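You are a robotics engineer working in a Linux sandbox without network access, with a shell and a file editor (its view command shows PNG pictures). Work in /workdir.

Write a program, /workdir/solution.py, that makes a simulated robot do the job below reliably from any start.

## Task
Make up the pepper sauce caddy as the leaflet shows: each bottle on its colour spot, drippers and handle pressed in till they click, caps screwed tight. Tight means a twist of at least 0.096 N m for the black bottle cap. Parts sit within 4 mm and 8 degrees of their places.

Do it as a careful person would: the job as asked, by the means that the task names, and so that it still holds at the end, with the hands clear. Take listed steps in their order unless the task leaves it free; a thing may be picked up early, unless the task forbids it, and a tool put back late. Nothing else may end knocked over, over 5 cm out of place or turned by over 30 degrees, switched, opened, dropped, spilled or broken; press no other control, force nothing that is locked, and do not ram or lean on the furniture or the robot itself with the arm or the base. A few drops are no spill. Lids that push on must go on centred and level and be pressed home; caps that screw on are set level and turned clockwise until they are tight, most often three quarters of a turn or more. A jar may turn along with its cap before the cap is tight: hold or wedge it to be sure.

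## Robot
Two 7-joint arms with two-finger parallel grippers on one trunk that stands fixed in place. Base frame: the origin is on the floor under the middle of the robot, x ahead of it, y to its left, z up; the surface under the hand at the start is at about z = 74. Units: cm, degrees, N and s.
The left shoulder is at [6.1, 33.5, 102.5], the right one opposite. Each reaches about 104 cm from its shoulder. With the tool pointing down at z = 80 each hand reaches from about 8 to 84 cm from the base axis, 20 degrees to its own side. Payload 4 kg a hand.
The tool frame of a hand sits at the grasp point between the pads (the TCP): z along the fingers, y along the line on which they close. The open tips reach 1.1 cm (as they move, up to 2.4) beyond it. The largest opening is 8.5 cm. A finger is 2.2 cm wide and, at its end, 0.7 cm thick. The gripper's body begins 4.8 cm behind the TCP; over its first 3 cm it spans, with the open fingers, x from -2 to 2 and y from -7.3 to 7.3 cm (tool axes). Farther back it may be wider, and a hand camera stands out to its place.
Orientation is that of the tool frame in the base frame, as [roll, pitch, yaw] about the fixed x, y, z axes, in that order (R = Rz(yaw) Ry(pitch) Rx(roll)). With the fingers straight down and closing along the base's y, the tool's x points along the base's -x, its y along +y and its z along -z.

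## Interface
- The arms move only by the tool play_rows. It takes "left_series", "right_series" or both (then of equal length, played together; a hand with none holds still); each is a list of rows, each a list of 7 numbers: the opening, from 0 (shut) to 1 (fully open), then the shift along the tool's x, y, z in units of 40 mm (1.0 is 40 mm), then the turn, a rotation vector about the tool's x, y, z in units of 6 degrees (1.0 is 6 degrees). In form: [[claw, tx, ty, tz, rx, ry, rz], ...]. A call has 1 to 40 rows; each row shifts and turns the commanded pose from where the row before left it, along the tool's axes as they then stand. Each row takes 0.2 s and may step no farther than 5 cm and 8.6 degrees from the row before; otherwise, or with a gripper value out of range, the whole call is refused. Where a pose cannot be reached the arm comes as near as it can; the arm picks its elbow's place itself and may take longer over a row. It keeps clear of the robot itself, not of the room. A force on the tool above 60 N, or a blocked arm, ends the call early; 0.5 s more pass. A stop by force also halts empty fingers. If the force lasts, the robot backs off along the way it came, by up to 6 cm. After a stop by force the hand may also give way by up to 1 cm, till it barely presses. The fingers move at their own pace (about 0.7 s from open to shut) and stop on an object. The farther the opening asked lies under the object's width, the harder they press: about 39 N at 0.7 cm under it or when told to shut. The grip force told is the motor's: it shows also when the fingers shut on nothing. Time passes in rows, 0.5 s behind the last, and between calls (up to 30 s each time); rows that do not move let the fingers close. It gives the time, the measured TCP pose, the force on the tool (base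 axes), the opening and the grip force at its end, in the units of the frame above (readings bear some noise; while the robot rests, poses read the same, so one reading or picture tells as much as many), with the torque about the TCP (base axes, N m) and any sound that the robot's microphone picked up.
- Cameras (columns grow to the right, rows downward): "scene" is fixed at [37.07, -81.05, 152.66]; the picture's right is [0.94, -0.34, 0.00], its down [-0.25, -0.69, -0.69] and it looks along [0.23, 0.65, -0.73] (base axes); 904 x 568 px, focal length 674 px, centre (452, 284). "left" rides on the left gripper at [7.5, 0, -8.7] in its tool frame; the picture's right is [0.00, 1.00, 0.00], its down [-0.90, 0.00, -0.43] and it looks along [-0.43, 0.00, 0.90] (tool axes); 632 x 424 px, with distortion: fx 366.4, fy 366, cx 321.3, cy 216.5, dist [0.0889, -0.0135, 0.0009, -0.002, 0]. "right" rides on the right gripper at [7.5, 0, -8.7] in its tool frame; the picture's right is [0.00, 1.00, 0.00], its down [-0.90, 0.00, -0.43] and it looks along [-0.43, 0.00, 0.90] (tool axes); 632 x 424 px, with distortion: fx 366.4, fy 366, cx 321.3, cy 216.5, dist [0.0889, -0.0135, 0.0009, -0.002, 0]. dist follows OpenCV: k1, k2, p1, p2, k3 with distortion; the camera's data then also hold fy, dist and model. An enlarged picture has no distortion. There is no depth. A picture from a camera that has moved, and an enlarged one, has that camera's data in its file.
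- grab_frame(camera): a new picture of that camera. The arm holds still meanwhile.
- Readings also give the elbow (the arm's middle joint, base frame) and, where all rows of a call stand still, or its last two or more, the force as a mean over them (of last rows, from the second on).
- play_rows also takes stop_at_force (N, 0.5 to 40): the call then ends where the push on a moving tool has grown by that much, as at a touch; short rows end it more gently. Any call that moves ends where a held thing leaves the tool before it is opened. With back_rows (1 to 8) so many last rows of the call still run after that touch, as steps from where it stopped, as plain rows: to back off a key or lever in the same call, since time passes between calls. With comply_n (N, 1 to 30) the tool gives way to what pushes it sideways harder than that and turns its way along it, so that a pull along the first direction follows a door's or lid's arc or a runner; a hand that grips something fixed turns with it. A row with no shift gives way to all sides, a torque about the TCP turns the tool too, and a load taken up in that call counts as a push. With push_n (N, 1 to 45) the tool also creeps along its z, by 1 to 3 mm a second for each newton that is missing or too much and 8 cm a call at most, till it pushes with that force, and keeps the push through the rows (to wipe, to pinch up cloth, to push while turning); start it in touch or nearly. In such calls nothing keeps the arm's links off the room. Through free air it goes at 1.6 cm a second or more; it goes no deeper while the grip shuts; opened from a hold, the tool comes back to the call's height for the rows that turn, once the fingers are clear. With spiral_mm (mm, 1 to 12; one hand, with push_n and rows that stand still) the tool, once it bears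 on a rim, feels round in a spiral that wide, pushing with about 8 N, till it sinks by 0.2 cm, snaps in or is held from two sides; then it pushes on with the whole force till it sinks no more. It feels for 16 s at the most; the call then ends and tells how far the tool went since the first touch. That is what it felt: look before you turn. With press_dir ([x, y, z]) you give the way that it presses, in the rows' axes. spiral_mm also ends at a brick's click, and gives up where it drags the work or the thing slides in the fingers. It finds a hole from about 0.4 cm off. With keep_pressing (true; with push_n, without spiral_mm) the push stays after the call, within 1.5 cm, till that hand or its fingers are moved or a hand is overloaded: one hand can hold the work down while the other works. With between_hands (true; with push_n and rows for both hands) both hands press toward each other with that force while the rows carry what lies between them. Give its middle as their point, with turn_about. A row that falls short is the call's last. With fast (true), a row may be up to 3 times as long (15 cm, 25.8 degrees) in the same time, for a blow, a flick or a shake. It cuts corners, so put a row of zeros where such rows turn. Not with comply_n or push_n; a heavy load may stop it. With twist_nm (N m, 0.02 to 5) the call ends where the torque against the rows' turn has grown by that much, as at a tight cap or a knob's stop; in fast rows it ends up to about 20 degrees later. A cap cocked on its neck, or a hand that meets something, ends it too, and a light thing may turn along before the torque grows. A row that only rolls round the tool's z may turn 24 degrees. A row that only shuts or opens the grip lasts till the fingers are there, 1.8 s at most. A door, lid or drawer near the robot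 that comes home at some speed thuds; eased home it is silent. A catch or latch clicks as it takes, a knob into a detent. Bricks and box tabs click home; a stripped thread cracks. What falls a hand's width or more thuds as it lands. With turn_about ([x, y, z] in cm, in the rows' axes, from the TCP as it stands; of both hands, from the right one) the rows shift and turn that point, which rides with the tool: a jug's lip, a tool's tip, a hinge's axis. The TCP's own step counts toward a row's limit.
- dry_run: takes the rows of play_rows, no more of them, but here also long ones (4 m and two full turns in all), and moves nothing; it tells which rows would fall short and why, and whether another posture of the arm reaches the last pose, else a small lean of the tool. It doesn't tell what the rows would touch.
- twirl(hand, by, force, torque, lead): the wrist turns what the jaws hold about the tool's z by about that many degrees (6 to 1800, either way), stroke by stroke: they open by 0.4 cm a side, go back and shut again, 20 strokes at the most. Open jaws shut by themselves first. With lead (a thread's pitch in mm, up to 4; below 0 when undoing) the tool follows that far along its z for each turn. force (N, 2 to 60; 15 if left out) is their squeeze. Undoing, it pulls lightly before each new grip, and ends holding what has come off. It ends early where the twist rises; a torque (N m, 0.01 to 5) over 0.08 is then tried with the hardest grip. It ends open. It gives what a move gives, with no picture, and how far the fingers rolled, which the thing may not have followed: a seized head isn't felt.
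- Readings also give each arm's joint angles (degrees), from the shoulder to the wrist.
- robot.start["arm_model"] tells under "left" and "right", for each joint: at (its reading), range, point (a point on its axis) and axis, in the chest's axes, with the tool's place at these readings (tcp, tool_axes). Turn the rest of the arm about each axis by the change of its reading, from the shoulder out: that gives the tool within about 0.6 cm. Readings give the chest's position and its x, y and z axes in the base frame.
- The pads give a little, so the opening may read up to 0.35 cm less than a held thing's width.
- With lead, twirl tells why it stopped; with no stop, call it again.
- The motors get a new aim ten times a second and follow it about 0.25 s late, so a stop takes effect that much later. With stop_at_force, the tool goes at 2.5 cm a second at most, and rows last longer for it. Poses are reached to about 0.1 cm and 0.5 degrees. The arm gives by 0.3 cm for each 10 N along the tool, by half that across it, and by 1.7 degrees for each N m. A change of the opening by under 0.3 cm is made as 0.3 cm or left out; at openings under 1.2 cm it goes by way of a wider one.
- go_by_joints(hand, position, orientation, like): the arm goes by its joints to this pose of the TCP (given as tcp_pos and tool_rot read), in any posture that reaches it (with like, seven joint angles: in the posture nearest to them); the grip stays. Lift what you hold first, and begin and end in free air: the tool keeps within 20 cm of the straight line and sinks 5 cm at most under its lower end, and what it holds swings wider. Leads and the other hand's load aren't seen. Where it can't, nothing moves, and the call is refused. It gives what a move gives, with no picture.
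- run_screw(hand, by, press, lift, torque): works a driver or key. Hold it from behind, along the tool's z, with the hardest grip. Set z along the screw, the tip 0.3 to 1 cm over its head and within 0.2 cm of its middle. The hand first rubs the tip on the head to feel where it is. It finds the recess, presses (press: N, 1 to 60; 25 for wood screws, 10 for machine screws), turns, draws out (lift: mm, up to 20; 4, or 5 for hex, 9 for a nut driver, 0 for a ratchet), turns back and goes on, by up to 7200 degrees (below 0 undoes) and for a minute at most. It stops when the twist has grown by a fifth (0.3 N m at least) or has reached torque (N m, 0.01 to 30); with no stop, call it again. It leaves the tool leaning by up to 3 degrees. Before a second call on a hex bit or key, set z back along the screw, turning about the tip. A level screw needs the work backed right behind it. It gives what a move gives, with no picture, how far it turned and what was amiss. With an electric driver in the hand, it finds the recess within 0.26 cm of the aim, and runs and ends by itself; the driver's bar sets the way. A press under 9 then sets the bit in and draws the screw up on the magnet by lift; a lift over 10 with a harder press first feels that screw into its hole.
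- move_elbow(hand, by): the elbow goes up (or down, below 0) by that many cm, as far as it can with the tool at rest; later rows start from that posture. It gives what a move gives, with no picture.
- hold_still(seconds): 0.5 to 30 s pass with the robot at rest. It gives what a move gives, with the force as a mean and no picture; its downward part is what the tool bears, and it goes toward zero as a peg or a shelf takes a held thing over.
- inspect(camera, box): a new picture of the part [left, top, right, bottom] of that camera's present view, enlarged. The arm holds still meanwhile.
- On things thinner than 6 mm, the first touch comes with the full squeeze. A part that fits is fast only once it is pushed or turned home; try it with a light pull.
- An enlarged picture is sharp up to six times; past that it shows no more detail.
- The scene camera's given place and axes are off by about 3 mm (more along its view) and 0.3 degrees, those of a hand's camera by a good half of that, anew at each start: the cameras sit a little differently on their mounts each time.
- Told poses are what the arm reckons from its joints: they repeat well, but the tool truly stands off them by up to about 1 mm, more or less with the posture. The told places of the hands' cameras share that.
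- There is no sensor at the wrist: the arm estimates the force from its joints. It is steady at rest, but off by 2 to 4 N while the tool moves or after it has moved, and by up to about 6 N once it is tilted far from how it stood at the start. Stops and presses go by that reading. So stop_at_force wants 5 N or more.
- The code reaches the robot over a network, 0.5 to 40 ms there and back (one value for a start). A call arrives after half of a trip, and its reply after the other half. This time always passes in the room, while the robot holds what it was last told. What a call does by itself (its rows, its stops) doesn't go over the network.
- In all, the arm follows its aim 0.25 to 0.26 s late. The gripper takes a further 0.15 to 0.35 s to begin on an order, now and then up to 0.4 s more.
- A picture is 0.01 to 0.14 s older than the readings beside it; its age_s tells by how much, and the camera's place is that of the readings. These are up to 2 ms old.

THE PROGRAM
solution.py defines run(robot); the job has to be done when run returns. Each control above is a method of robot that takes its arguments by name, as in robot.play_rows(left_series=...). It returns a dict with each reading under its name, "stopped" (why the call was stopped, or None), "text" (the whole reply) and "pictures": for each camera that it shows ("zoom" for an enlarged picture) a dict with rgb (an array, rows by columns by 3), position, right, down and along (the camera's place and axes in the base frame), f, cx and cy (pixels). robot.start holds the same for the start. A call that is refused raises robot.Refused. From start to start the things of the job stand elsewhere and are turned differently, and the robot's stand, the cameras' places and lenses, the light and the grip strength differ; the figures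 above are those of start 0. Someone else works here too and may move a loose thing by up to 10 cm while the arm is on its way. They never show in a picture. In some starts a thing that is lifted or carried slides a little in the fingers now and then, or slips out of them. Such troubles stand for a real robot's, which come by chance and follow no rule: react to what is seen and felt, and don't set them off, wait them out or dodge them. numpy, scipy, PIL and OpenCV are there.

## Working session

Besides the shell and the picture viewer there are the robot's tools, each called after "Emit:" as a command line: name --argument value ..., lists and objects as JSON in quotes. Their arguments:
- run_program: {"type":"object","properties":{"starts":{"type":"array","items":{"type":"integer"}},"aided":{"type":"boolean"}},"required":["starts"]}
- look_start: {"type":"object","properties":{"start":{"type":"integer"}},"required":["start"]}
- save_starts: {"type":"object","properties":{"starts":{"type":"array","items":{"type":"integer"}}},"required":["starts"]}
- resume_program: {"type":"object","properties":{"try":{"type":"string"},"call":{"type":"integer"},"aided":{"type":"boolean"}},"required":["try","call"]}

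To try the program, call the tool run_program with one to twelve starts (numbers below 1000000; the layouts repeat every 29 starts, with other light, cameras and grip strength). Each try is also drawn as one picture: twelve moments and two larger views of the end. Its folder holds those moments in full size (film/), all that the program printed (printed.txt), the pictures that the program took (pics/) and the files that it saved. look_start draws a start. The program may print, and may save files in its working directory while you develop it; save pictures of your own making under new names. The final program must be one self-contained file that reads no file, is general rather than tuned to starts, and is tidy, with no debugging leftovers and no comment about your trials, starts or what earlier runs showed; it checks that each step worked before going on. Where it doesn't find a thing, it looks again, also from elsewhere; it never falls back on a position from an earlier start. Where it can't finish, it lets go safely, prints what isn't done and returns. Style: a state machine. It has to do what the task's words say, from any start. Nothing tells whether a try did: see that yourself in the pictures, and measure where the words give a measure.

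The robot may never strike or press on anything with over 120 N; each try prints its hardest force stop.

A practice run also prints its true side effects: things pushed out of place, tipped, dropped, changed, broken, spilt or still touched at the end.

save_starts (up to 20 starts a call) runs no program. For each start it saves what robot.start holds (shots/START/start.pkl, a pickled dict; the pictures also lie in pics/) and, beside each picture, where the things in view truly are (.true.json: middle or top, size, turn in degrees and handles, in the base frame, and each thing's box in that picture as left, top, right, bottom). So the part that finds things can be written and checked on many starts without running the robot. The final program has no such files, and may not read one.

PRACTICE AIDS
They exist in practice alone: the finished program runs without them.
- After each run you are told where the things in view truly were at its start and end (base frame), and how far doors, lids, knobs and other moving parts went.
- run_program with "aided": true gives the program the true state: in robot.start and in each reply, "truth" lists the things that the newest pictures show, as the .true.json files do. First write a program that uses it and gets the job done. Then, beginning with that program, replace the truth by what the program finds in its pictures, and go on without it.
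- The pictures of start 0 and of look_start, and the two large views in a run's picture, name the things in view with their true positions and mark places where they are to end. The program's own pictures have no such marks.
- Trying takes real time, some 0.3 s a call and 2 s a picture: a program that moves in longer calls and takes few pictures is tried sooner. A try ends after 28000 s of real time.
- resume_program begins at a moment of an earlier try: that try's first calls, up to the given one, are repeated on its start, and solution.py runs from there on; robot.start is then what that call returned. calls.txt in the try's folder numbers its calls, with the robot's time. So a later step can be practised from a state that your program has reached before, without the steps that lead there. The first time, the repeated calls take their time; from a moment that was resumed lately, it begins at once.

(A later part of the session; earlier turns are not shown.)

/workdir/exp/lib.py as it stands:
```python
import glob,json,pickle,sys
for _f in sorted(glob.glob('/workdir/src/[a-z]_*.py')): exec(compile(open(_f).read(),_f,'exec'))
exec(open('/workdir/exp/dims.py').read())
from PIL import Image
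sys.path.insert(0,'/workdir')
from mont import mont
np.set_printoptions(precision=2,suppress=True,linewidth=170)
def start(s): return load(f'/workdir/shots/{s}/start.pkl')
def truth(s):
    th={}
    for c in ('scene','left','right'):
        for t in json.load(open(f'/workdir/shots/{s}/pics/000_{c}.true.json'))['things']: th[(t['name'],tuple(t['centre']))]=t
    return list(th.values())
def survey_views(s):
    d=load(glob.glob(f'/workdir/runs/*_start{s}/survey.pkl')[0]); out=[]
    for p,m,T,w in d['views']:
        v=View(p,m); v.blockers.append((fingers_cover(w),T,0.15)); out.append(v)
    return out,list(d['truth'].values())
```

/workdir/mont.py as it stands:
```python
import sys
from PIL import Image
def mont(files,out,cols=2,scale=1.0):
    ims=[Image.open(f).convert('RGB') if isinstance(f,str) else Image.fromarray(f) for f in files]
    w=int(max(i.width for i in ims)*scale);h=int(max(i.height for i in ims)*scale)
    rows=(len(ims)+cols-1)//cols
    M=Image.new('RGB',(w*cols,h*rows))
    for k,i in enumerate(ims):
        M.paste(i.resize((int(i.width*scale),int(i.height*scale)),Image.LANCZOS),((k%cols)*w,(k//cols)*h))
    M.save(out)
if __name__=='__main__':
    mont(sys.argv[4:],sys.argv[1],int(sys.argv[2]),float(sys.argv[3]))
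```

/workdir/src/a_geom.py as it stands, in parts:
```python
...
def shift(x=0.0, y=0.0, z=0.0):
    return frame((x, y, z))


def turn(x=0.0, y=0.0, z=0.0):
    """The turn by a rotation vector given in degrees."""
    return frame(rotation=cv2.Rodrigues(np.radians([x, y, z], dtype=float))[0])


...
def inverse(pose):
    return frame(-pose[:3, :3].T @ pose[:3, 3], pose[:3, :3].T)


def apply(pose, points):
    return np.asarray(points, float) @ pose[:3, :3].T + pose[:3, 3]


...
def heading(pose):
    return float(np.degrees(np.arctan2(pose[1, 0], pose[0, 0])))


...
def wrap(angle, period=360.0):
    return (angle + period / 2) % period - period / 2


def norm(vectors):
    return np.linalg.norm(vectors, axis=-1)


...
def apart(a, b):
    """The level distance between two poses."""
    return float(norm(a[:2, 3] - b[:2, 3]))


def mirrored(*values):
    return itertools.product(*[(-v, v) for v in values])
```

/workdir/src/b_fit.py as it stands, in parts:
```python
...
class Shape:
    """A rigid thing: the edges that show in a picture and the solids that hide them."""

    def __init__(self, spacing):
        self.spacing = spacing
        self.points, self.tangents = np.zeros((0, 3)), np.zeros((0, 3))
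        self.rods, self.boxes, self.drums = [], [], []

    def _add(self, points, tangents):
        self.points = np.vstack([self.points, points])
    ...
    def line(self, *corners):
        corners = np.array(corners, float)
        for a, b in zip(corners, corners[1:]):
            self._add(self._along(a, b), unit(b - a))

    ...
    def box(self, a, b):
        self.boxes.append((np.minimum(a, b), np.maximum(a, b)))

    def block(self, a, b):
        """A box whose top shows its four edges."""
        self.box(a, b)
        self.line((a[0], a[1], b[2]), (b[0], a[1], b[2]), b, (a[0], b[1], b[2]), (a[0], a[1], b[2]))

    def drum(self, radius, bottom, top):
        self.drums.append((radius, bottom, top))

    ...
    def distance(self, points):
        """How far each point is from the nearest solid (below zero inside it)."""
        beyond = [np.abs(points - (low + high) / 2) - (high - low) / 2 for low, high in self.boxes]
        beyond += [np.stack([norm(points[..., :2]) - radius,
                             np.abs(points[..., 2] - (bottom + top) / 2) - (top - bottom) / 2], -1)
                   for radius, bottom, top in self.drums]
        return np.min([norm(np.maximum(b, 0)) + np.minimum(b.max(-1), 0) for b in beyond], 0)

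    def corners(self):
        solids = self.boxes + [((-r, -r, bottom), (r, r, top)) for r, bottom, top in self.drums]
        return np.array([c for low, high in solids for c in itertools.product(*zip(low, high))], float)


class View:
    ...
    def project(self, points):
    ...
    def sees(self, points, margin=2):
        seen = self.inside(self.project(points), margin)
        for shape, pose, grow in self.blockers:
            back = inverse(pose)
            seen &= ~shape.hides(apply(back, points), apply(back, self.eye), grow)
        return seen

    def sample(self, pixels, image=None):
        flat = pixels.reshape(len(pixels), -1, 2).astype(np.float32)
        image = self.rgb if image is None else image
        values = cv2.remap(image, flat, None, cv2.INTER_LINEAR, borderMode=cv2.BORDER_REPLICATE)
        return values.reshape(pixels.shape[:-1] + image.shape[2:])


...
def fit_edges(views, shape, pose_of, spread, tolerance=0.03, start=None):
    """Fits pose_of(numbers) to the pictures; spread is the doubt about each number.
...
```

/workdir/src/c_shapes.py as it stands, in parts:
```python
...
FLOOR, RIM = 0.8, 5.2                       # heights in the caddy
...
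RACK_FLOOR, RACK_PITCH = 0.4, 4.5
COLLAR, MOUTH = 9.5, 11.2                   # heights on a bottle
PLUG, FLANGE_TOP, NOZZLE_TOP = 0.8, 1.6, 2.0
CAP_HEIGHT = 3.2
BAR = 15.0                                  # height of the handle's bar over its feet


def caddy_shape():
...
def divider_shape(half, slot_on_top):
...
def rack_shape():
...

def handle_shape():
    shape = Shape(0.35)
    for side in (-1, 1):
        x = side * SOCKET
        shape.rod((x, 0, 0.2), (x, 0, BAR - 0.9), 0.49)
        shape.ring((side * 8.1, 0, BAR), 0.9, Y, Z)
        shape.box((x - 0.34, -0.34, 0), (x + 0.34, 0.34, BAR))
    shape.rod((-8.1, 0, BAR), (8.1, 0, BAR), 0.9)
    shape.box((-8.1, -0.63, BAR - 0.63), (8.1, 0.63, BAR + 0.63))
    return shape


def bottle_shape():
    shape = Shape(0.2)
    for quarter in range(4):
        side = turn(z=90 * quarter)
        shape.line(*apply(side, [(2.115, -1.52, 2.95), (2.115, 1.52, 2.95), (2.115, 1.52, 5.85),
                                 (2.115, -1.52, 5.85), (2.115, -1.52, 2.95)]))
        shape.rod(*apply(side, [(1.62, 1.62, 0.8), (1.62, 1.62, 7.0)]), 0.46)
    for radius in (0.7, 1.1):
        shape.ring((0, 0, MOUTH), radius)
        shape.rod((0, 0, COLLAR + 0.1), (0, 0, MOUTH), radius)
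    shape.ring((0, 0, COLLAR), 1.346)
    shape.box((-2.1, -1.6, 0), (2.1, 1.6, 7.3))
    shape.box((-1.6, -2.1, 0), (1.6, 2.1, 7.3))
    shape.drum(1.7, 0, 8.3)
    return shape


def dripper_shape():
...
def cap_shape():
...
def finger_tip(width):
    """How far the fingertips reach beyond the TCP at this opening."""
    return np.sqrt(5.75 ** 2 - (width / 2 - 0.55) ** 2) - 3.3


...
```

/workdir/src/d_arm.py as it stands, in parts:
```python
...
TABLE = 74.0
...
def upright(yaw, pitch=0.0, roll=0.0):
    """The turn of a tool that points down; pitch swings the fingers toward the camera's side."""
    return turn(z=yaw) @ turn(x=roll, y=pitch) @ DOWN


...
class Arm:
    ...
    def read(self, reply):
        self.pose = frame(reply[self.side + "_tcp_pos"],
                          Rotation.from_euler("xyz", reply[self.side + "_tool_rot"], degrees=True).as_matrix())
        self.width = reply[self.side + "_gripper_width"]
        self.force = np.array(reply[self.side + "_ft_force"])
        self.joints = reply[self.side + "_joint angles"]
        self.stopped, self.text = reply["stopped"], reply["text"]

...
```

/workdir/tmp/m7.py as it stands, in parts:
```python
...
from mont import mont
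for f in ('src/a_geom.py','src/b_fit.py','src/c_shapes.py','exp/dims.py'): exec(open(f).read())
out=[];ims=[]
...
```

View /workdir/tmp/a.png

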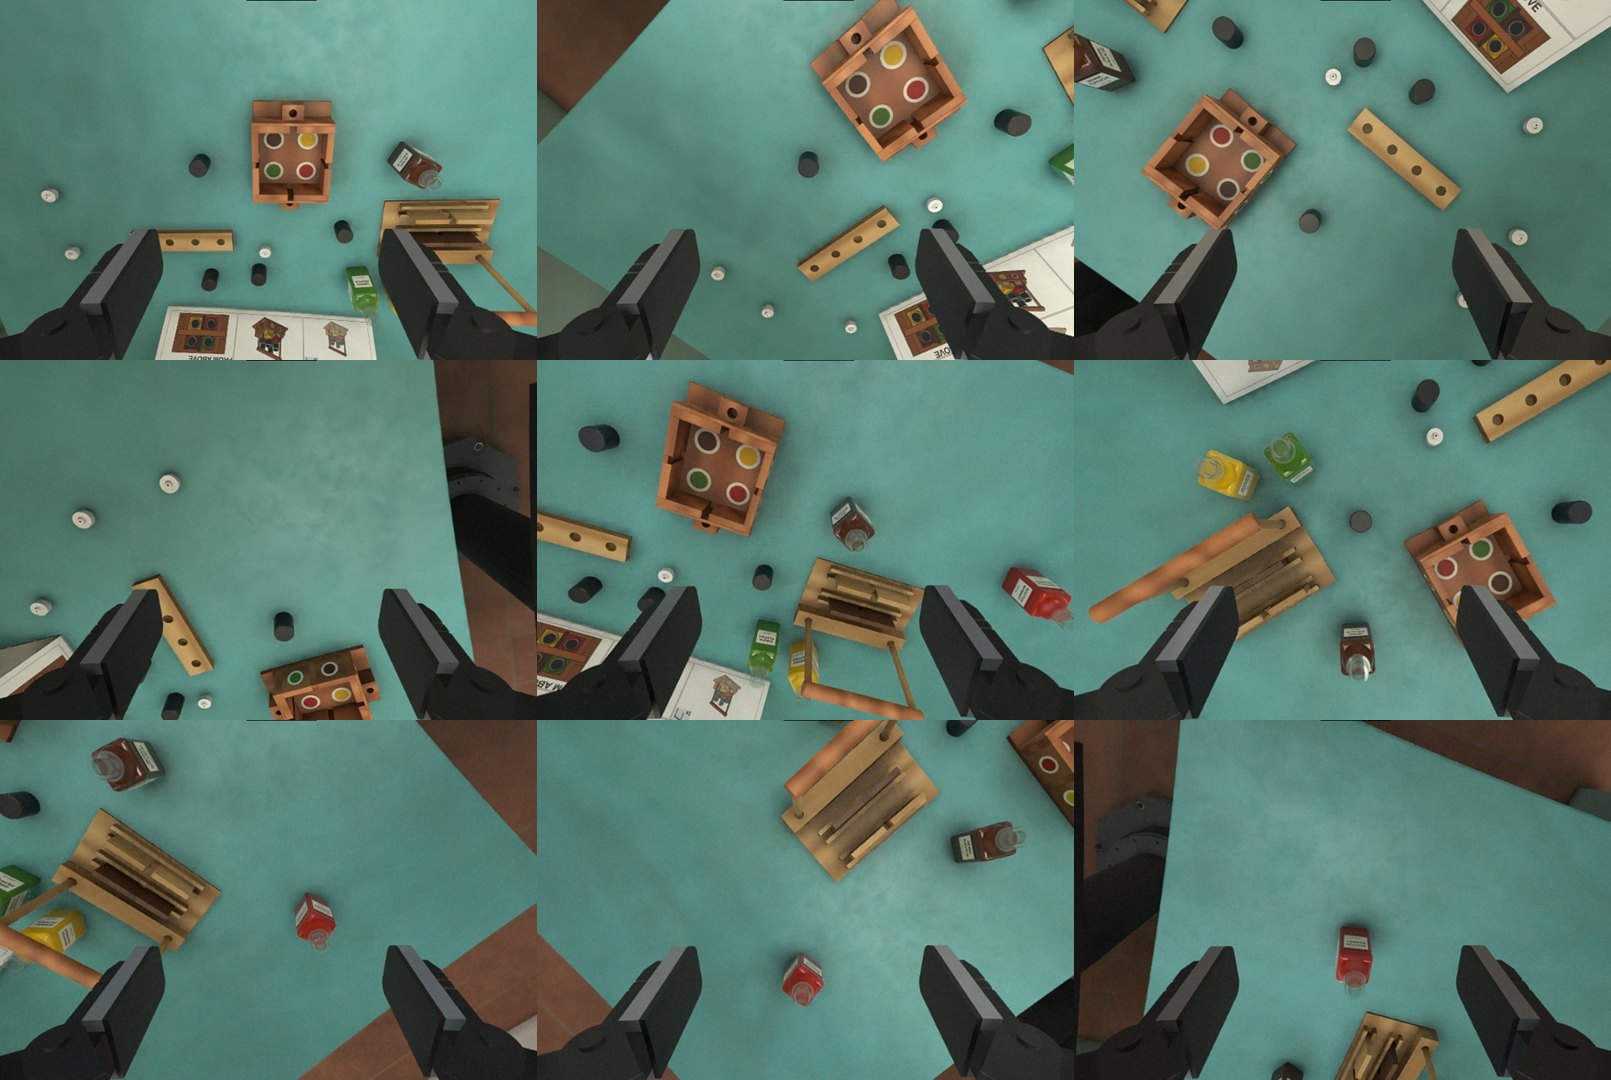

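```bash
cd /workdir; cat >> exp/lib.py <<'E'
def tpose(t): return shift(t['centre'][0],t['centre'][1],t['foot_top_z'][0])@turn(z=t['yaw'])
SURV=[0,1,2,3,4,5,6,7,9,11,12,13]
E
python3 - <<'E'
exec(open('/workdir/exp/lib.py').read())
import collections
S=collections.defaultdict(list)
SH={'gift caddy':caddy_shape(),'caddy handle':handle_shape(),'white dripper':dripper_shape(),'black bottle cap':cap_shape()}
for c in('red','green','yellow','brown'): SH[c+' sauce bottle']=bottle_shape()
circ=lambda r,z,n=12:[(r*np.cos(a),r*np.sin(a),z) for a in np.arange(n)*2*np.pi/n]
for s in SURV:
    vs,tr=survey_views(s)
    g=np.array([(x,y,74) for x in range(32,84,2) for y in range(-52,52,2)],float)
    for v in vs:
        tab=np.median(v.sample(v.project(g[v.sees(g)])[None])[0],0)
        S['tableRGB'].append(tab[None])
        v.blockers+=[(SH[t['name']],tpose(t),-0.1) for t in tr if t['name'] in SH]
        def add(k,P):
            P=P[v.sees(P)]
            if len(P): S[k].append(np.log((v.sample(v.project(P)[None])[0]+4)/(tab+4)))
        for t in tr:
            T=tpose(t); n=t['name']
            if n=='black bottle cap': add('cap',apply(T,circ(.8,3.2))); add('shadow',apply(T,circ(2,0)))
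            if n=='white dripper': add('dripper',apply(T,circ(.75,1.6)))
            if n=='gift caddy':
                add('caddy',apply(T,[(a*5.6,b*y,5.2) for a,b in mirrored(1,1) for y in(1.5,3,4.5)])); add('shadow2',apply(T,[(x,b*6.5,0) for x in(-4,0,4) for b in(-1,1)]))
                for k,(a,b) in dict(green=(-1,1),brown=(1,1),red=(-1,-1),yellow=(1,-1)).items(): add('spot '+k,apply(T@shift(a*2.7,b*2.7),circ(.5,.82,4)))
            if n=='dripper rack': add('strip',apply(T,[(x,y,1.2) for x in range(-8,9,2) for y in(-1.4,1.4)]))
            if n=='short dark divider': add('rack',apply(T,[(x,y,0) for x in(-8.5,8.5) for y in range(-5,2)]+[(x,4.5,2) for x in range(-6,7,2)]))
            if 'sauce' in n:
                add(n,apply(T,[apply(turn(z=90*q),p) for q in range(4) for p in [(2.1,0,6.6),(2.1,1,6.6),(2.1,-1,6.6),(2.1,0,2),(1.3,1.3,8)]]))
for k,v in S.items():
    a=np.vstack(v)
    if k!='tableRGB': a=np.stack([a[:,0]-a[:,1],a[:,2]-a[:,1],a.mean(1)],1)
    q=np.percentile(a,[2,15,50,85,98],axis=0); print(f'{k:20s}',q[:,0],q[:,1],q[:,2])
E
```

```text
tableRGB             [ 73.16  83.34  98.68 119.04 128.61] [108.92 124.09 145.03 167.   179.74] [ 95.74 110.54 134.68 154.41 166.15]
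caddy                [0.69 0.74 0.79 0.84 0.88] [-0.41 -0.37 -0.32 -0.27 -0.22] [-0.25 -0.16 -0.06  0.03  0.12]
shadow2              [-0.07 -0.02  0.03  0.1   0.48] [-0.16 -0.02  0.    0.02  0.04] [-0.77 -0.56 -0.3  -0.16 -0.08]
spot green           [-0.01  0.03  0.07  0.1   0.44] [-0.83 -0.74 -0.62 -0.52 -0.46] [-0.81 -0.71 -0.57 -0.47 -0.29]
rack                 [0.51 0.58 0.63 0.68 0.71] [-0.44 -0.4  -0.36 -0.32 -0.27] [-0.3  -0.18 -0.08  0.05  0.15]
red sauce bottle     [0.15 0.44 0.86 1.43 1.79] [-0.38 -0.16 -0.06 -0.02  0.02] [-1.09 -0.8  -0.46 -0.11  0.08]
yellow sauce bottle  [-0.01  0.34  0.5   0.6   0.67] [-2.31 -1.46 -0.78 -0.27 -0.02] [-0.73 -0.49 -0.22 -0.    0.16]
green sauce bottle   [-0.22 -0.15 -0.04  0.12  0.26] [-1.12 -0.81 -0.43 -0.15 -0.03] [-0.99 -0.78 -0.51 -0.16  0.04]
brown sauce bottle   [0.02 0.18 0.38 0.71 0.93] [-0.4  -0.21 -0.08 -0.02  0.02] [-1.24 -0.99 -0.64 -0.2   0.08]
dripper              [0.24 0.33 0.38 0.42 0.45] [-0.02 -0.    0.01  0.03  0.06] [0.07 0.39 0.52 0.61 0.69]
spot brown           [0.59 0.63 0.7  0.78 0.84] [-0.26 -0.15 -0.09 -0.05 -0.03] [-1.06 -0.92 -0.76 -0.65 -0.52]
spot red             [1.07 1.18 1.29 1.41 1.49] [-0.23 -0.09 -0.05 -0.01  0.02] [-0.82 -0.7  -0.57 -0.46 -0.32]
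spot yellow          [0.54 0.58 0.62 0.65 0.73] [-1.3  -1.15 -1.02 -0.88 -0.66] [-0.47 -0.35 -0.22 -0.13 -0.05]
cap                  [0.32 0.36 0.4  0.44 0.46] [-0.04 -0.    0.03  0.05  0.08] [-1.07 -0.95 -0.78 -0.45 -0.16]
shadow               [-0.09 -0.05 -0.02  0.04  0.15] [-0.03 -0.01  0.01  0.02  0.04] [-0.72 -0.34 -0.19 -0.07  0.03]
strip                [0.54 0.58 0.63 0.68 0.7 ] [-0.44 -0.41 -0.37 -0.33 -0.3 ] [-0.17 -0.09 -0.01  0.16  0.24]
```

```bash
cd /workdir; python3 - <<'E'
s=open('src/c_shapes.py').read()
s=s.replace('''def handle_shape():''','''def strip_shape():
    shape = Shape(0.5)
    shape.block((-9, -2, 0), (9, 2, 1.2))
    return shape


def leaflet_shape():
    """A sheet that leans back from its lower edge."""
    shape = Shape(1.0)
    top = LEAFLET_SLOPE * 25.7
    shape.line(top - 21 * Y, -21 * Y, 21 * Y, top + 21 * Y)
    for height in np.arange(0, top[2], 1.5):
        shape.box(LEAFLET_SLOPE * height - 21 * Y, (top[0] + 8, 21, height + 1.5))
    return shape


def handle_shape():''')
s=s.replace('''height of the handle's bar over its feet
''','''height of the handle's bar over its feet
LEAFLET_SLOPE = np.array([0.577, 0, 1])
''')
s=s.replace('''    shape.drum(1.7, 0, 8.3)
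    return shape''','''    shape.drum(1.7, 0, 8.3)
    shape.glass = [(1.35, 8.3, COLLAR), (1.1, COLLAR, MOUTH)]
    return shape''')
open('src/c_shapes.py','w').write(s)
s=open('src/b_fit.py').read()
s=s.replace('self.rods, self.boxes, self.drums = [], [], []','self.rods, self.boxes, self.drums, self.glass = [], [], [], []')
s=s.replace('''                   for radius, bottom, top in self.drums]
        return np.min''','''                   for radius, bottom, top in self.drums + self.glass]
        return np.min''')
s=s.replace('''    def corners(self):
        solids = self.boxes + [((-r, -r, bottom), (r, r, top)) for r, bottom, top in self.drums]
        return np.array([c for low, high in solids for c in itertools.product(*zip(low, high))], float)
''','''    def clouds(self, count=2):
        """For each solid, points on its outside."""
        angles = np.radians(np.arange(0, 360, 45))
        return ([lattice(*np.linspace(low, high, count).T) for low, high in self.boxes]
                + [np.array([(radius * np.cos(a), radius * np.sin(a), z) for a in angles for z in (bottom, top)])
                   for radius, bottom, top in self.drums + self.glass])
''')
s=s.replace('''"""A rigid thing: the edges that show in a picture and the solids that hide them."""''','''"""A rigid thing: the edges that show in a picture, and its solids (glass hides nothing)."""''')
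open('src/b_fit.py','w').write(s)
s=open('src/a_geom.py').read()
s+='''

def lattice(xs, ys, zs):
    return np.array(list(itertools.product(xs, ys, zs)), float)


def circle(radius, height, count=12):
    angles = np.linspace(0, 2 * np.pi, count, endpoint=False)
    return np.stack([radius * np.cos(angles), radius * np.sin(angles), np.full(count, height)], 1)
'''
open('src/a_geom.py','w').write(s)
E
cat > src/e_kinds.py <<'E'


# ----------------------------------------------------------------------------
# Kinds of things: how each is told in a picture and where it may be gripped
# ----------------------------------------------------------------------------

class Kind:
    """marks: groups of (look, points at one height); period: the turn after which it looks the same;
    grips: poses of the fingertips; width: what the fingers close on."""

    def __init__(self, name, shape, marks=(), period=180, width=0.0, grips=()):
        self.name, self.shape, self.marks, self.period = name, shape, marks, period
        self.width, self.grips = width, [g @ shift(z=-finger_tip(width)) for g in grips]
        self.outline = np.vstack(shape.clouds())
        self.radius = norm(self.outline[:, :2]).max()


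def border(half_x, half_y, height):
    xs, ys = np.linspace(-half_x, half_x, 9), np.linspace(-half_y, half_y, 7)
    return np.vstack([lattice(xs, ys[[0, -1]], [height]), lattice(xs[[0, -1]], ys, [height])])


def round_grips(height, rise, pitches):
    """Grips from all sides; leaning fingers stay higher by rise times the lean's tangent."""
    return [shift(z=height + rise * np.tan(np.radians(abs(pitch)))) @ upright(yaw, pitch)
            for yaw in range(0, 360, 15) for pitch in pitches]


def bottle_kind(colour):
    marks = [("solid", border(1.6, 1.6, 1.5)), ("solid", border(1.6, 1.6, 6.0)), ("clear", border(2.9, 2.9, 6.0)),
             (colour, circle(0.8, 7.0))]
    return Kind(colour + " bottle", bottle_shape(), marks, 90, 2.2,
                round_grips(COLLAR + 0.2, 0.8, (0, -12, 12, -24, 24, -33, 33)))


COLOURS = ("brown", "green", "yellow", "red")
BOTTLES = {colour: bottle_kind(colour) for colour in COLOURS}
LEAFLET = Kind("leaflet", leaflet_shape(),
               [("white", lattice([0.577 * z], np.linspace(-20, 20, 21), [z])) for z in (1.0, 5.0)]
               + [("clear", lattice([-1.0], np.linspace(-20, 20, 21), [0])),
                  ("clear", lattice([1.7], [-23.5, -22.3, 22.3, 23.5], [3.0]))], 360)
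STRIP = Kind("wooden strip", strip_shape(), [("pine", border(8.3, 1.4, 1.2)), ("clear", border(9.9, 2.9, 1.2))])
RACK = Kind("rack", rack_shape(),
            [("solid", border(8.8, 5.3, 0.4)), ("clear", border(10.4, 6.9, 0.4)), ("pine", border(8.5, 1, 2.4) + 4.5 * Y),
             ("solid", lattice(range(-7, 8), [RACK_PITCH], [RACK_FLOOR + BAR]))], 360)
CADDY = Kind("caddy", caddy_shape(),
             [("cedar", border(5.7, 5.45, RIM)), ("solid", border(8.0, 5.3, 0.4)), ("clear", border(9.5, 6.9, 0.4))],
             180, 1.0, [shift(0, y, RIM - 2.6) @ upright(yaw, pitch)
                        for y in (-5.45, 5.45) for yaw in (0, 180) for pitch in (0, -15, 15)])
LONG = Kind("long divider", divider_shape(5.9, True), (), 180, 0.8,
            [shift(z=2.7) @ upright(yaw, pitch) for yaw in (0, 180) for pitch in (0, -10, 10, -20, 20)])
SHORT = Kind("short divider", divider_shape(5.34, False), (), 180, 0.8,
             [shift(x, 0, 2.7) @ upright(yaw, pitch)
              for x in (-2.0, 2.0) for yaw in (0, 180) for pitch in (0, -10, 10, -20, 20)])
HANDLE = Kind("handle", handle_shape(), (), 180, 1.8,
              [shift(z=BAR) @ upright(yaw, pitch, roll) @ shift(z=1.3)
               for yaw in (0, 180) for pitch in (0, -12, 12) for roll in (-20, 20, -28, 28)])
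DRIPPER = Kind("dripper", dripper_shape(), [("white", circle(0.6, 1.4)), ("clear", circle(1.8, 1.2))], 0, 2.1,
               round_grips(PLUG + 0.2, 0.4, (0, -10, 10, -20, 20)))
CAP = Kind("cap", cap_shape(), [("black", circle(0.9, 2.9)), ("solid", circle(0.9, 0.4)), ("clear", circle(2.2, 2.0))],
           0, 3.0, round_grips(1.4, 0, (0, -10, 10, -20, 20)))


class Thing:
    """A thing on the table, in a hand, or on another thing that it then moves with."""

    def __init__(self, kind, pose, carrier=None):
        self.kind, self.carrier, self.local = kind, carrier, pose

    @property
    def pose(self):
        return self.carrier.pose @ self.local if self.carrier else self.local

    def put(self, pose, carrier):
        self.carrier, self.local = carrier, inverse(carrier.pose) @ pose if carrier else pose
E
cat > src/f_find.py <<'E'


# ----------------------------------------------------------------------------
# Finding things in wide pictures of the table
# ----------------------------------------------------------------------------

# Colours as measured against the table's: log red / green, log blue / green, and the spread of each.
TINTS = {"grey": (0.39, 0.02, 0.12, 0.1), "cedar": (0.79, -0.32, 0.12, 0.14), "pine": (0.63, -0.36, 0.1, 0.14),
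         "red": (1.45, -0.08, 0.36, 0.2), "brown": (0.68, -0.1, 0.2, 0.14), "yellow": (0.58, -1.4, 0.16, 0.55),
         "green": (-0.03, -0.75, 0.18, 0.32)}


class Survey:
    """Searches several views for a kind's marks; what has been found is left out of later searches."""

    STEP = 0.4
    XS, YS = np.arange(24, 100, STEP), np.arange(-64, 64, STEP)

    def __init__(self, views):
        self.views, self.cache = views, {}
        self.looks = [self.looks_of(view) for view in views]
        self.unexplained = [np.ones(view.rgb.shape[:2], np.uint8) for view in views]
        for view, mask in zip(views, self.unexplained):
            for shape, pose, _ in view.blockers:
                self.blank(view, mask, shape, pose)

    @staticmethod
    def looks_of(view):
        """For each look, how well each pixel matches it."""
        top = lattice(np.arange(30, 85, 1.5), np.arange(-55, 55, 1.5), [TABLE])
        table = np.median(view.sample(view.project(top[view.sees(top)])[None])[0], 0)
        ratio = np.log((cv2.GaussianBlur(view.rgb, (0, 0), 0.8) + 4) / (table + 4))
        red, blue, light = ratio[..., 0] - ratio[..., 1], ratio[..., 2] - ratio[..., 1], ratio.mean(2)
        looks = {name: np.exp(-0.5 * (((red - a) / da) ** 2 + ((blue - b) / db) ** 2) ** 2 / 3)
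                 for name, (a, b, da, db) in TINTS.items()}
        looks["solid"] = np.clip(np.maximum((np.hypot(red, blue) - 0.1) / 0.15, (-0.7 - light) / 0.3), 0, 1)
        looks["white"] = looks["grey"] * np.clip((light + 0.05) / 0.25, 0, 1)
        looks["black"] = np.maximum(looks["grey"] * np.clip(-light / 0.3, 0, 1), np.clip((-0.9 - light) / 0.3, 0, 1))
        return looks

    @staticmethod
    def blank(view, mask, shape, pose):
        for cloud in shape.clouds(5):
            hull = cv2.convexHull(np.rint(view.project(apply(pose, cloud))).astype(np.int32))
            cv2.fillConvexPoly(mask, hull, 0)
            cv2.polylines(mask, [hull], True, 0, 5)

    def explain(self, thing):
        for view, mask in zip(self.views, self.unexplained):
            self.blank(view, mask, thing.kind.shape, thing.pose)
            view.blockers.append((thing.kind.shape, thing.pose, 0.1))

    def evidence(self, look, height):
        """A map of how well the views agree on that look at that height over the table."""
        if height not in self.cache:
            points = np.stack(np.broadcast_arrays(self.XS[:, None], self.YS, TABLE + height), -1)
            self.cache[height] = [view.project(points).astype(np.float32) for view in self.views]
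        name = "solid" if look == "clear" else look
        values, seen = (np.array([cv2.remap(image, pixels, None, cv2.INTER_LINEAR)
                                  for image, pixels in zip(images, self.cache[height])])
                        for images in ([looks[name] for looks in self.looks], self.unexplained))
        if name != "solid":
            return (values * seen).sum(0) / (seen.sum(0) + 0.3)
        hull = np.where(seen.any(0), np.where(seen, values, 1).min(0), 0.3)
        return 1 - hull if look == "clear" else hull

    def places(self, kind, count):
        """The best few places for a kind by its marks, as (score, pose)."""
        maps = [self.evidence(look, points[0, 2]).astype(np.float32) for look, points in kind.marks]
        yaws = np.arange(0, kind.period or 1, 4.0 if kind.radius > 5 else 10.0)
        best, best_yaw = np.zeros((2, len(self.XS), len(self.YS)))
        for yaw in yaws:
            score = 1.0
            for evidence, (_, points) in zip(maps, kind.marks):
                cells = np.rint(apply(turn(z=yaw), points)[:, :2] / self.STEP).astype(int)
                half = np.abs(cells).max()
                kernel = np.zeros((2 * half + 1,) * 2, np.float32)
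                np.add.at(kernel, tuple((cells + half).T), 1 / len(cells))
                score = score * cv2.filter2D(evidence, -1, kernel, borderType=cv2.BORDER_REPLICATE)
            best, best_yaw = np.maximum(best, score), np.where(score > best, yaw, best_yaw)
        smooth, found = cv2.GaussianBlur(best, (0, 0), 0.8), []
        for _ in range(count):
            i, j = np.unravel_index(smooth.argmax(), smooth.shape)
            found.append((float(best[i, j]), shift(self.XS[i], self.YS[j], TABLE) @ turn(z=best_yaw[i, j])))
            cv2.circle(smooth, (int(j), int(i)), int(min(kind.radius + 0.8, 4) / self.STEP), 0, -1)
        return found

    def refine(self, kind, pose):
        """Fits a kind's edges near a pose on the table; gives the support and the pose."""
        def pose_of(n):
            return pose @ shift(n[0], n[1]) @ turn(z=n[2])
        spread = [0.3, 0.3, min(6.0, 25 / kind.radius) if kind.period else 1e-3]
        numbers, support, _ = fit_edges(self.views, kind.shape, pose_of, spread, 0.06)
        return support, pose_of(numbers)
E
cat > exp/t_find.py <<'E'
exec(open('/workdir/exp/lib.py').read())
import time
NAME={'gift caddy':CADDY,'short dark divider':RACK,'dripper rack':STRIP,'white dripper':DRIPPER,'black bottle cap':CAP,**{c+' sauce bottle':BOTTLES[c] for c in COLOURS}}
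for s in map(int,sys.argv[1:]):
    t0=time.time(); vs,tr=survey_views(s); S=Survey(vs); o=[]
    for kind,n in [(LEAFLET,1),(CADDY,1),(RACK,1),(STRIP,1)]+[(BOTTLES[c],1) for c in ('yellow','green','red','brown')]+[(CAP,4),(DRIPPER,4)]:
        c=S.places(kind,n+1); line_=kind.name[:3]
        fits=[(sc,*S.refine(kind,p)) for sc,p in c]
        for k,(sc,sup,p) in enumerate(fits):
            T=[tpose(t) for t in tr if NAME.get(t['name']) is kind]
            if T and k<n:
                t=min(T,key=lambda t:apart(t,p)); e=apart(t,p); a=wrap(heading(t)-heading(p),kind.period) if kind.period else 0
                err=f'!{e:.1f},{a:.0f}' if e>.25 or abs(a)>2.5 else ''
            else: err=f'@{p[0,3]:.0f},{p[1,3]:.0f},{heading(p):.0f}' if k<n and kind is LEAFLET else ''
            line_+=(' ' if k<n else ' (')+f'{sc*100:.0f}/{sup*100:.0f}{err}'
        for sc,sup,p in fits[:n]:
            th=Thing(kind,p); S.explain(th)
            if kind is RACK:
                for k,y in((LONG,-4.5),(SHORT,0),(HANDLE,4.5)): S.explain(Thing(k,shift(0,y,.4),th))
        o.append(line_)
    print(s,' | '.join(o),f'{time.time()-t0:.0f}s')
E
python3 exp/t_find.py 0 1 2 3 4 5 & python3 exp/t_find.py 6 7 9 11 12 13; wait
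```

```text
6 lea 43/52@86,-15,13 (18/18 | cad 88/69 (30/31 | rac 85/54 (28/24 | woo 89/70 (52/42 | yel 53/53 (2/16 | gre 57/52 (4/19 | red 47/50 (4/7 | bro 51/52 (37/7 | cap 92/58 83/57 87/67 79/55 (19/24 | dri 93/64 92/59 93/59 92/66 (31/42 14s
7 lea 50/67@79,-16,-6 (21/53 | cad 88/60 (29/20 | rac 88/51 (28/20 | woo 92/64 (53/42 | yel 73/46 (2/14 | gre 41/49!0.2,5 (1/25 | red 75/41!0.3,5 (4/23 | bro 56/54 (15/8 | cap 92/53 90/51 73/55 73/59 (5/7 | dri 95/56 92/53 92/54 91/62 (14/62 14s
9 lea 11/50@93,-8,-1 (7/48 | cad 81/63 (28/22 | rac 86/57 (30/24 | woo 85/63 (51/47 | yel 57/42!0.2,-19 (3/30 | gre 51/51!0.1,3 (2/23 | red 64/49 (2/23 | bro 32/23!69.0,30 (28/4 | cap 92/64 87/54 80/60 78/57 (23/38 | dri 93/53 93/53 91/53 90/63 (10/63 13s
11 lea 49/57@83,-2,-15 (21/44 | cad 85/58 (27/25 | rac 81/44 (32/26 | woo 93/76 (52/52 | yel 63/41 (2/24 | gre 38/50!0.1,15 (1/14 | red 57/44!0.3,3 (5/9 | bro 37/9!52.4,-42 (33/20 | cap 94/58 90/64 94/59 83/61 (41/24 | dri 94/54 92/54 94/60 86/73 (38/32 13s
12 lea 50/71@84,-4,-11 (21/64 | cad 82/61 (27/23 | rac 87/55 (33/26 | woo 88/58 (52/38 | yel 51/53 (2/18 | gre 61/54!0.3,2 (2/13 | red 54/60 (3/2 | bro 53/51 (37/2 | cap 85/55 89/51 83/53 79/54 (14/12 | dri 95/55!0.3,0 94/59 95/49!0.4,0 95/57 (15/50 14s
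13 lea 27/69@90,6,3 (26/82 | cad 87/59 (28/23 | rac 84/56 (32/39 | woo 93/60 (53/40 | yel 72/58!0.4,0 (3/19 | gre 69/59 (4/27 | red 70/47!0.2,-9 (3/22 | bro 44/54 (26/18 | cap 91/50 83/61 88/59 86/51 (37/16 | dri 95/53 95/50!0.3,0 94/52 91/50!0.4,0 (53/23 14s
0 lea 48/80@86,-21,16 (20/58 | cad 87/68 (29/22 | rac 53/64!0.3,-0 (26/23 | woo 91/68 (53/46 | yel 66/51 (1/25 | gre 52/54 (1/19 | red 63/54 (4/10 | bro 40/9!64.1,4 (34/10 | cap 92/57 91/59 78/64 87/59!0.3,0 (28/21 | dri 96/62 94/59!0.3,0 92/59!0.3,0 92/56 (21/36 14s
1 lea 45/54@89,-17,-5 (18/51 | cad 86/54 (30/24 | rac 78/57 (35/31 | woo 91/51 (53/35 | yel 56/57 (4/24 | gre 71/50 (3/30 | red 63/58 (6/7 | bro 49/50 (36/18 | cap 91/49 82/57!0.4,0 78/55 77/55 (18/26 | dri 95/48 90/67!0.3,0 91/62!0.4,0 90/55!0.4,0 (16/32 13s
2 lea 46/69@88,-2,17 (22/55 | cad 86/66 (34/23 | rac 81/53 (27/25 | woo 94/78 (54/56 | yel 62/50 (2/21 | gre 53/52 (1/18 | red 64/49 (4/52 | bro 50/52 (17/14 | cap 93/67 83/63 77/62 88/59 (19/9 | dri 96/61 95/53 91/64 90/67 (11/30 14s
3 lea 55/75@83,-7,-12 (23/23 | cad 87/57 (33/23 | rac 79/45 (25/22 | woo 92/69 (53/48 | yel 67/52 (4/24 | gre 52/50 (1/18 | red 56/57 (4/4 | bro 68/52 (39/3 | cap 85/52 78/54 94/51 86/41 (9/15 | dri 96/54 96/52 91/47 87/48 (18/31 14s
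4 lea 40/66@87,-6,6 (31/53 | cad 89/79 (30/24 | rac 85/65 (28/33 | woo 94/88 (54/59 | yel 58/59 (2/19 | gre 45/61 (1/19 | red 62/59 (3/60 | bro 46/60 (24/21 | cap 88/69 91/69 74/70 73/69 (49/24 | dri 96/70 94/73 96/70 93/72 (23/72 14s
5 lea 36/74@87,-14,-3 (19/30 | cad 76/55 (30/27 | rac 52/37!0.2,180 (26/28 | woo 92/60 (53/40 | yel 61/57 (2/24 | gre 55/54 (1/23 | red 58/56 (5/9 | bro 37/9!54.6,-31 (36/58 | cap 87/59!0.3,0 88/62 89/55 78/56 (28/19 | dri 95/60 95/57 92/56 90/62 (26/41 13s
```

```bash
cd /workdir; python3 - <<'E'
exec(open('/workdir/exp/lib.py').read())
ims=[]
for s in (0,5):
    vs,tr=survey_views(s); S=Survey(vs)
    print([(round(a,2),p[:2,3]) for a,p in S.places(BOTTLES['brown'],4)])
    for look,h in (('solid',1.5),('solid',6.0),('brown',7.0)):
        e=S.evidence(look,h)[::-1,::-1]; ims.append(np.dstack([(e*255).astype(np.uint8)]*3))
mont(ims,'tmp/a.png',3,1.5)
E
```

```text
[(0.4, array([38.8, 57.2])), (0.34, array([74.8, 57.6])), (0.32, array([43.2, 57.2])), (0.31, array([46.4, 57.6]))]
[(0.37, array([40.8, 60.4])), (0.36, array([50.,  6.])), (0.35, array([67.2,  8.4])), (0.31, array([44. , 61.2]))]
```

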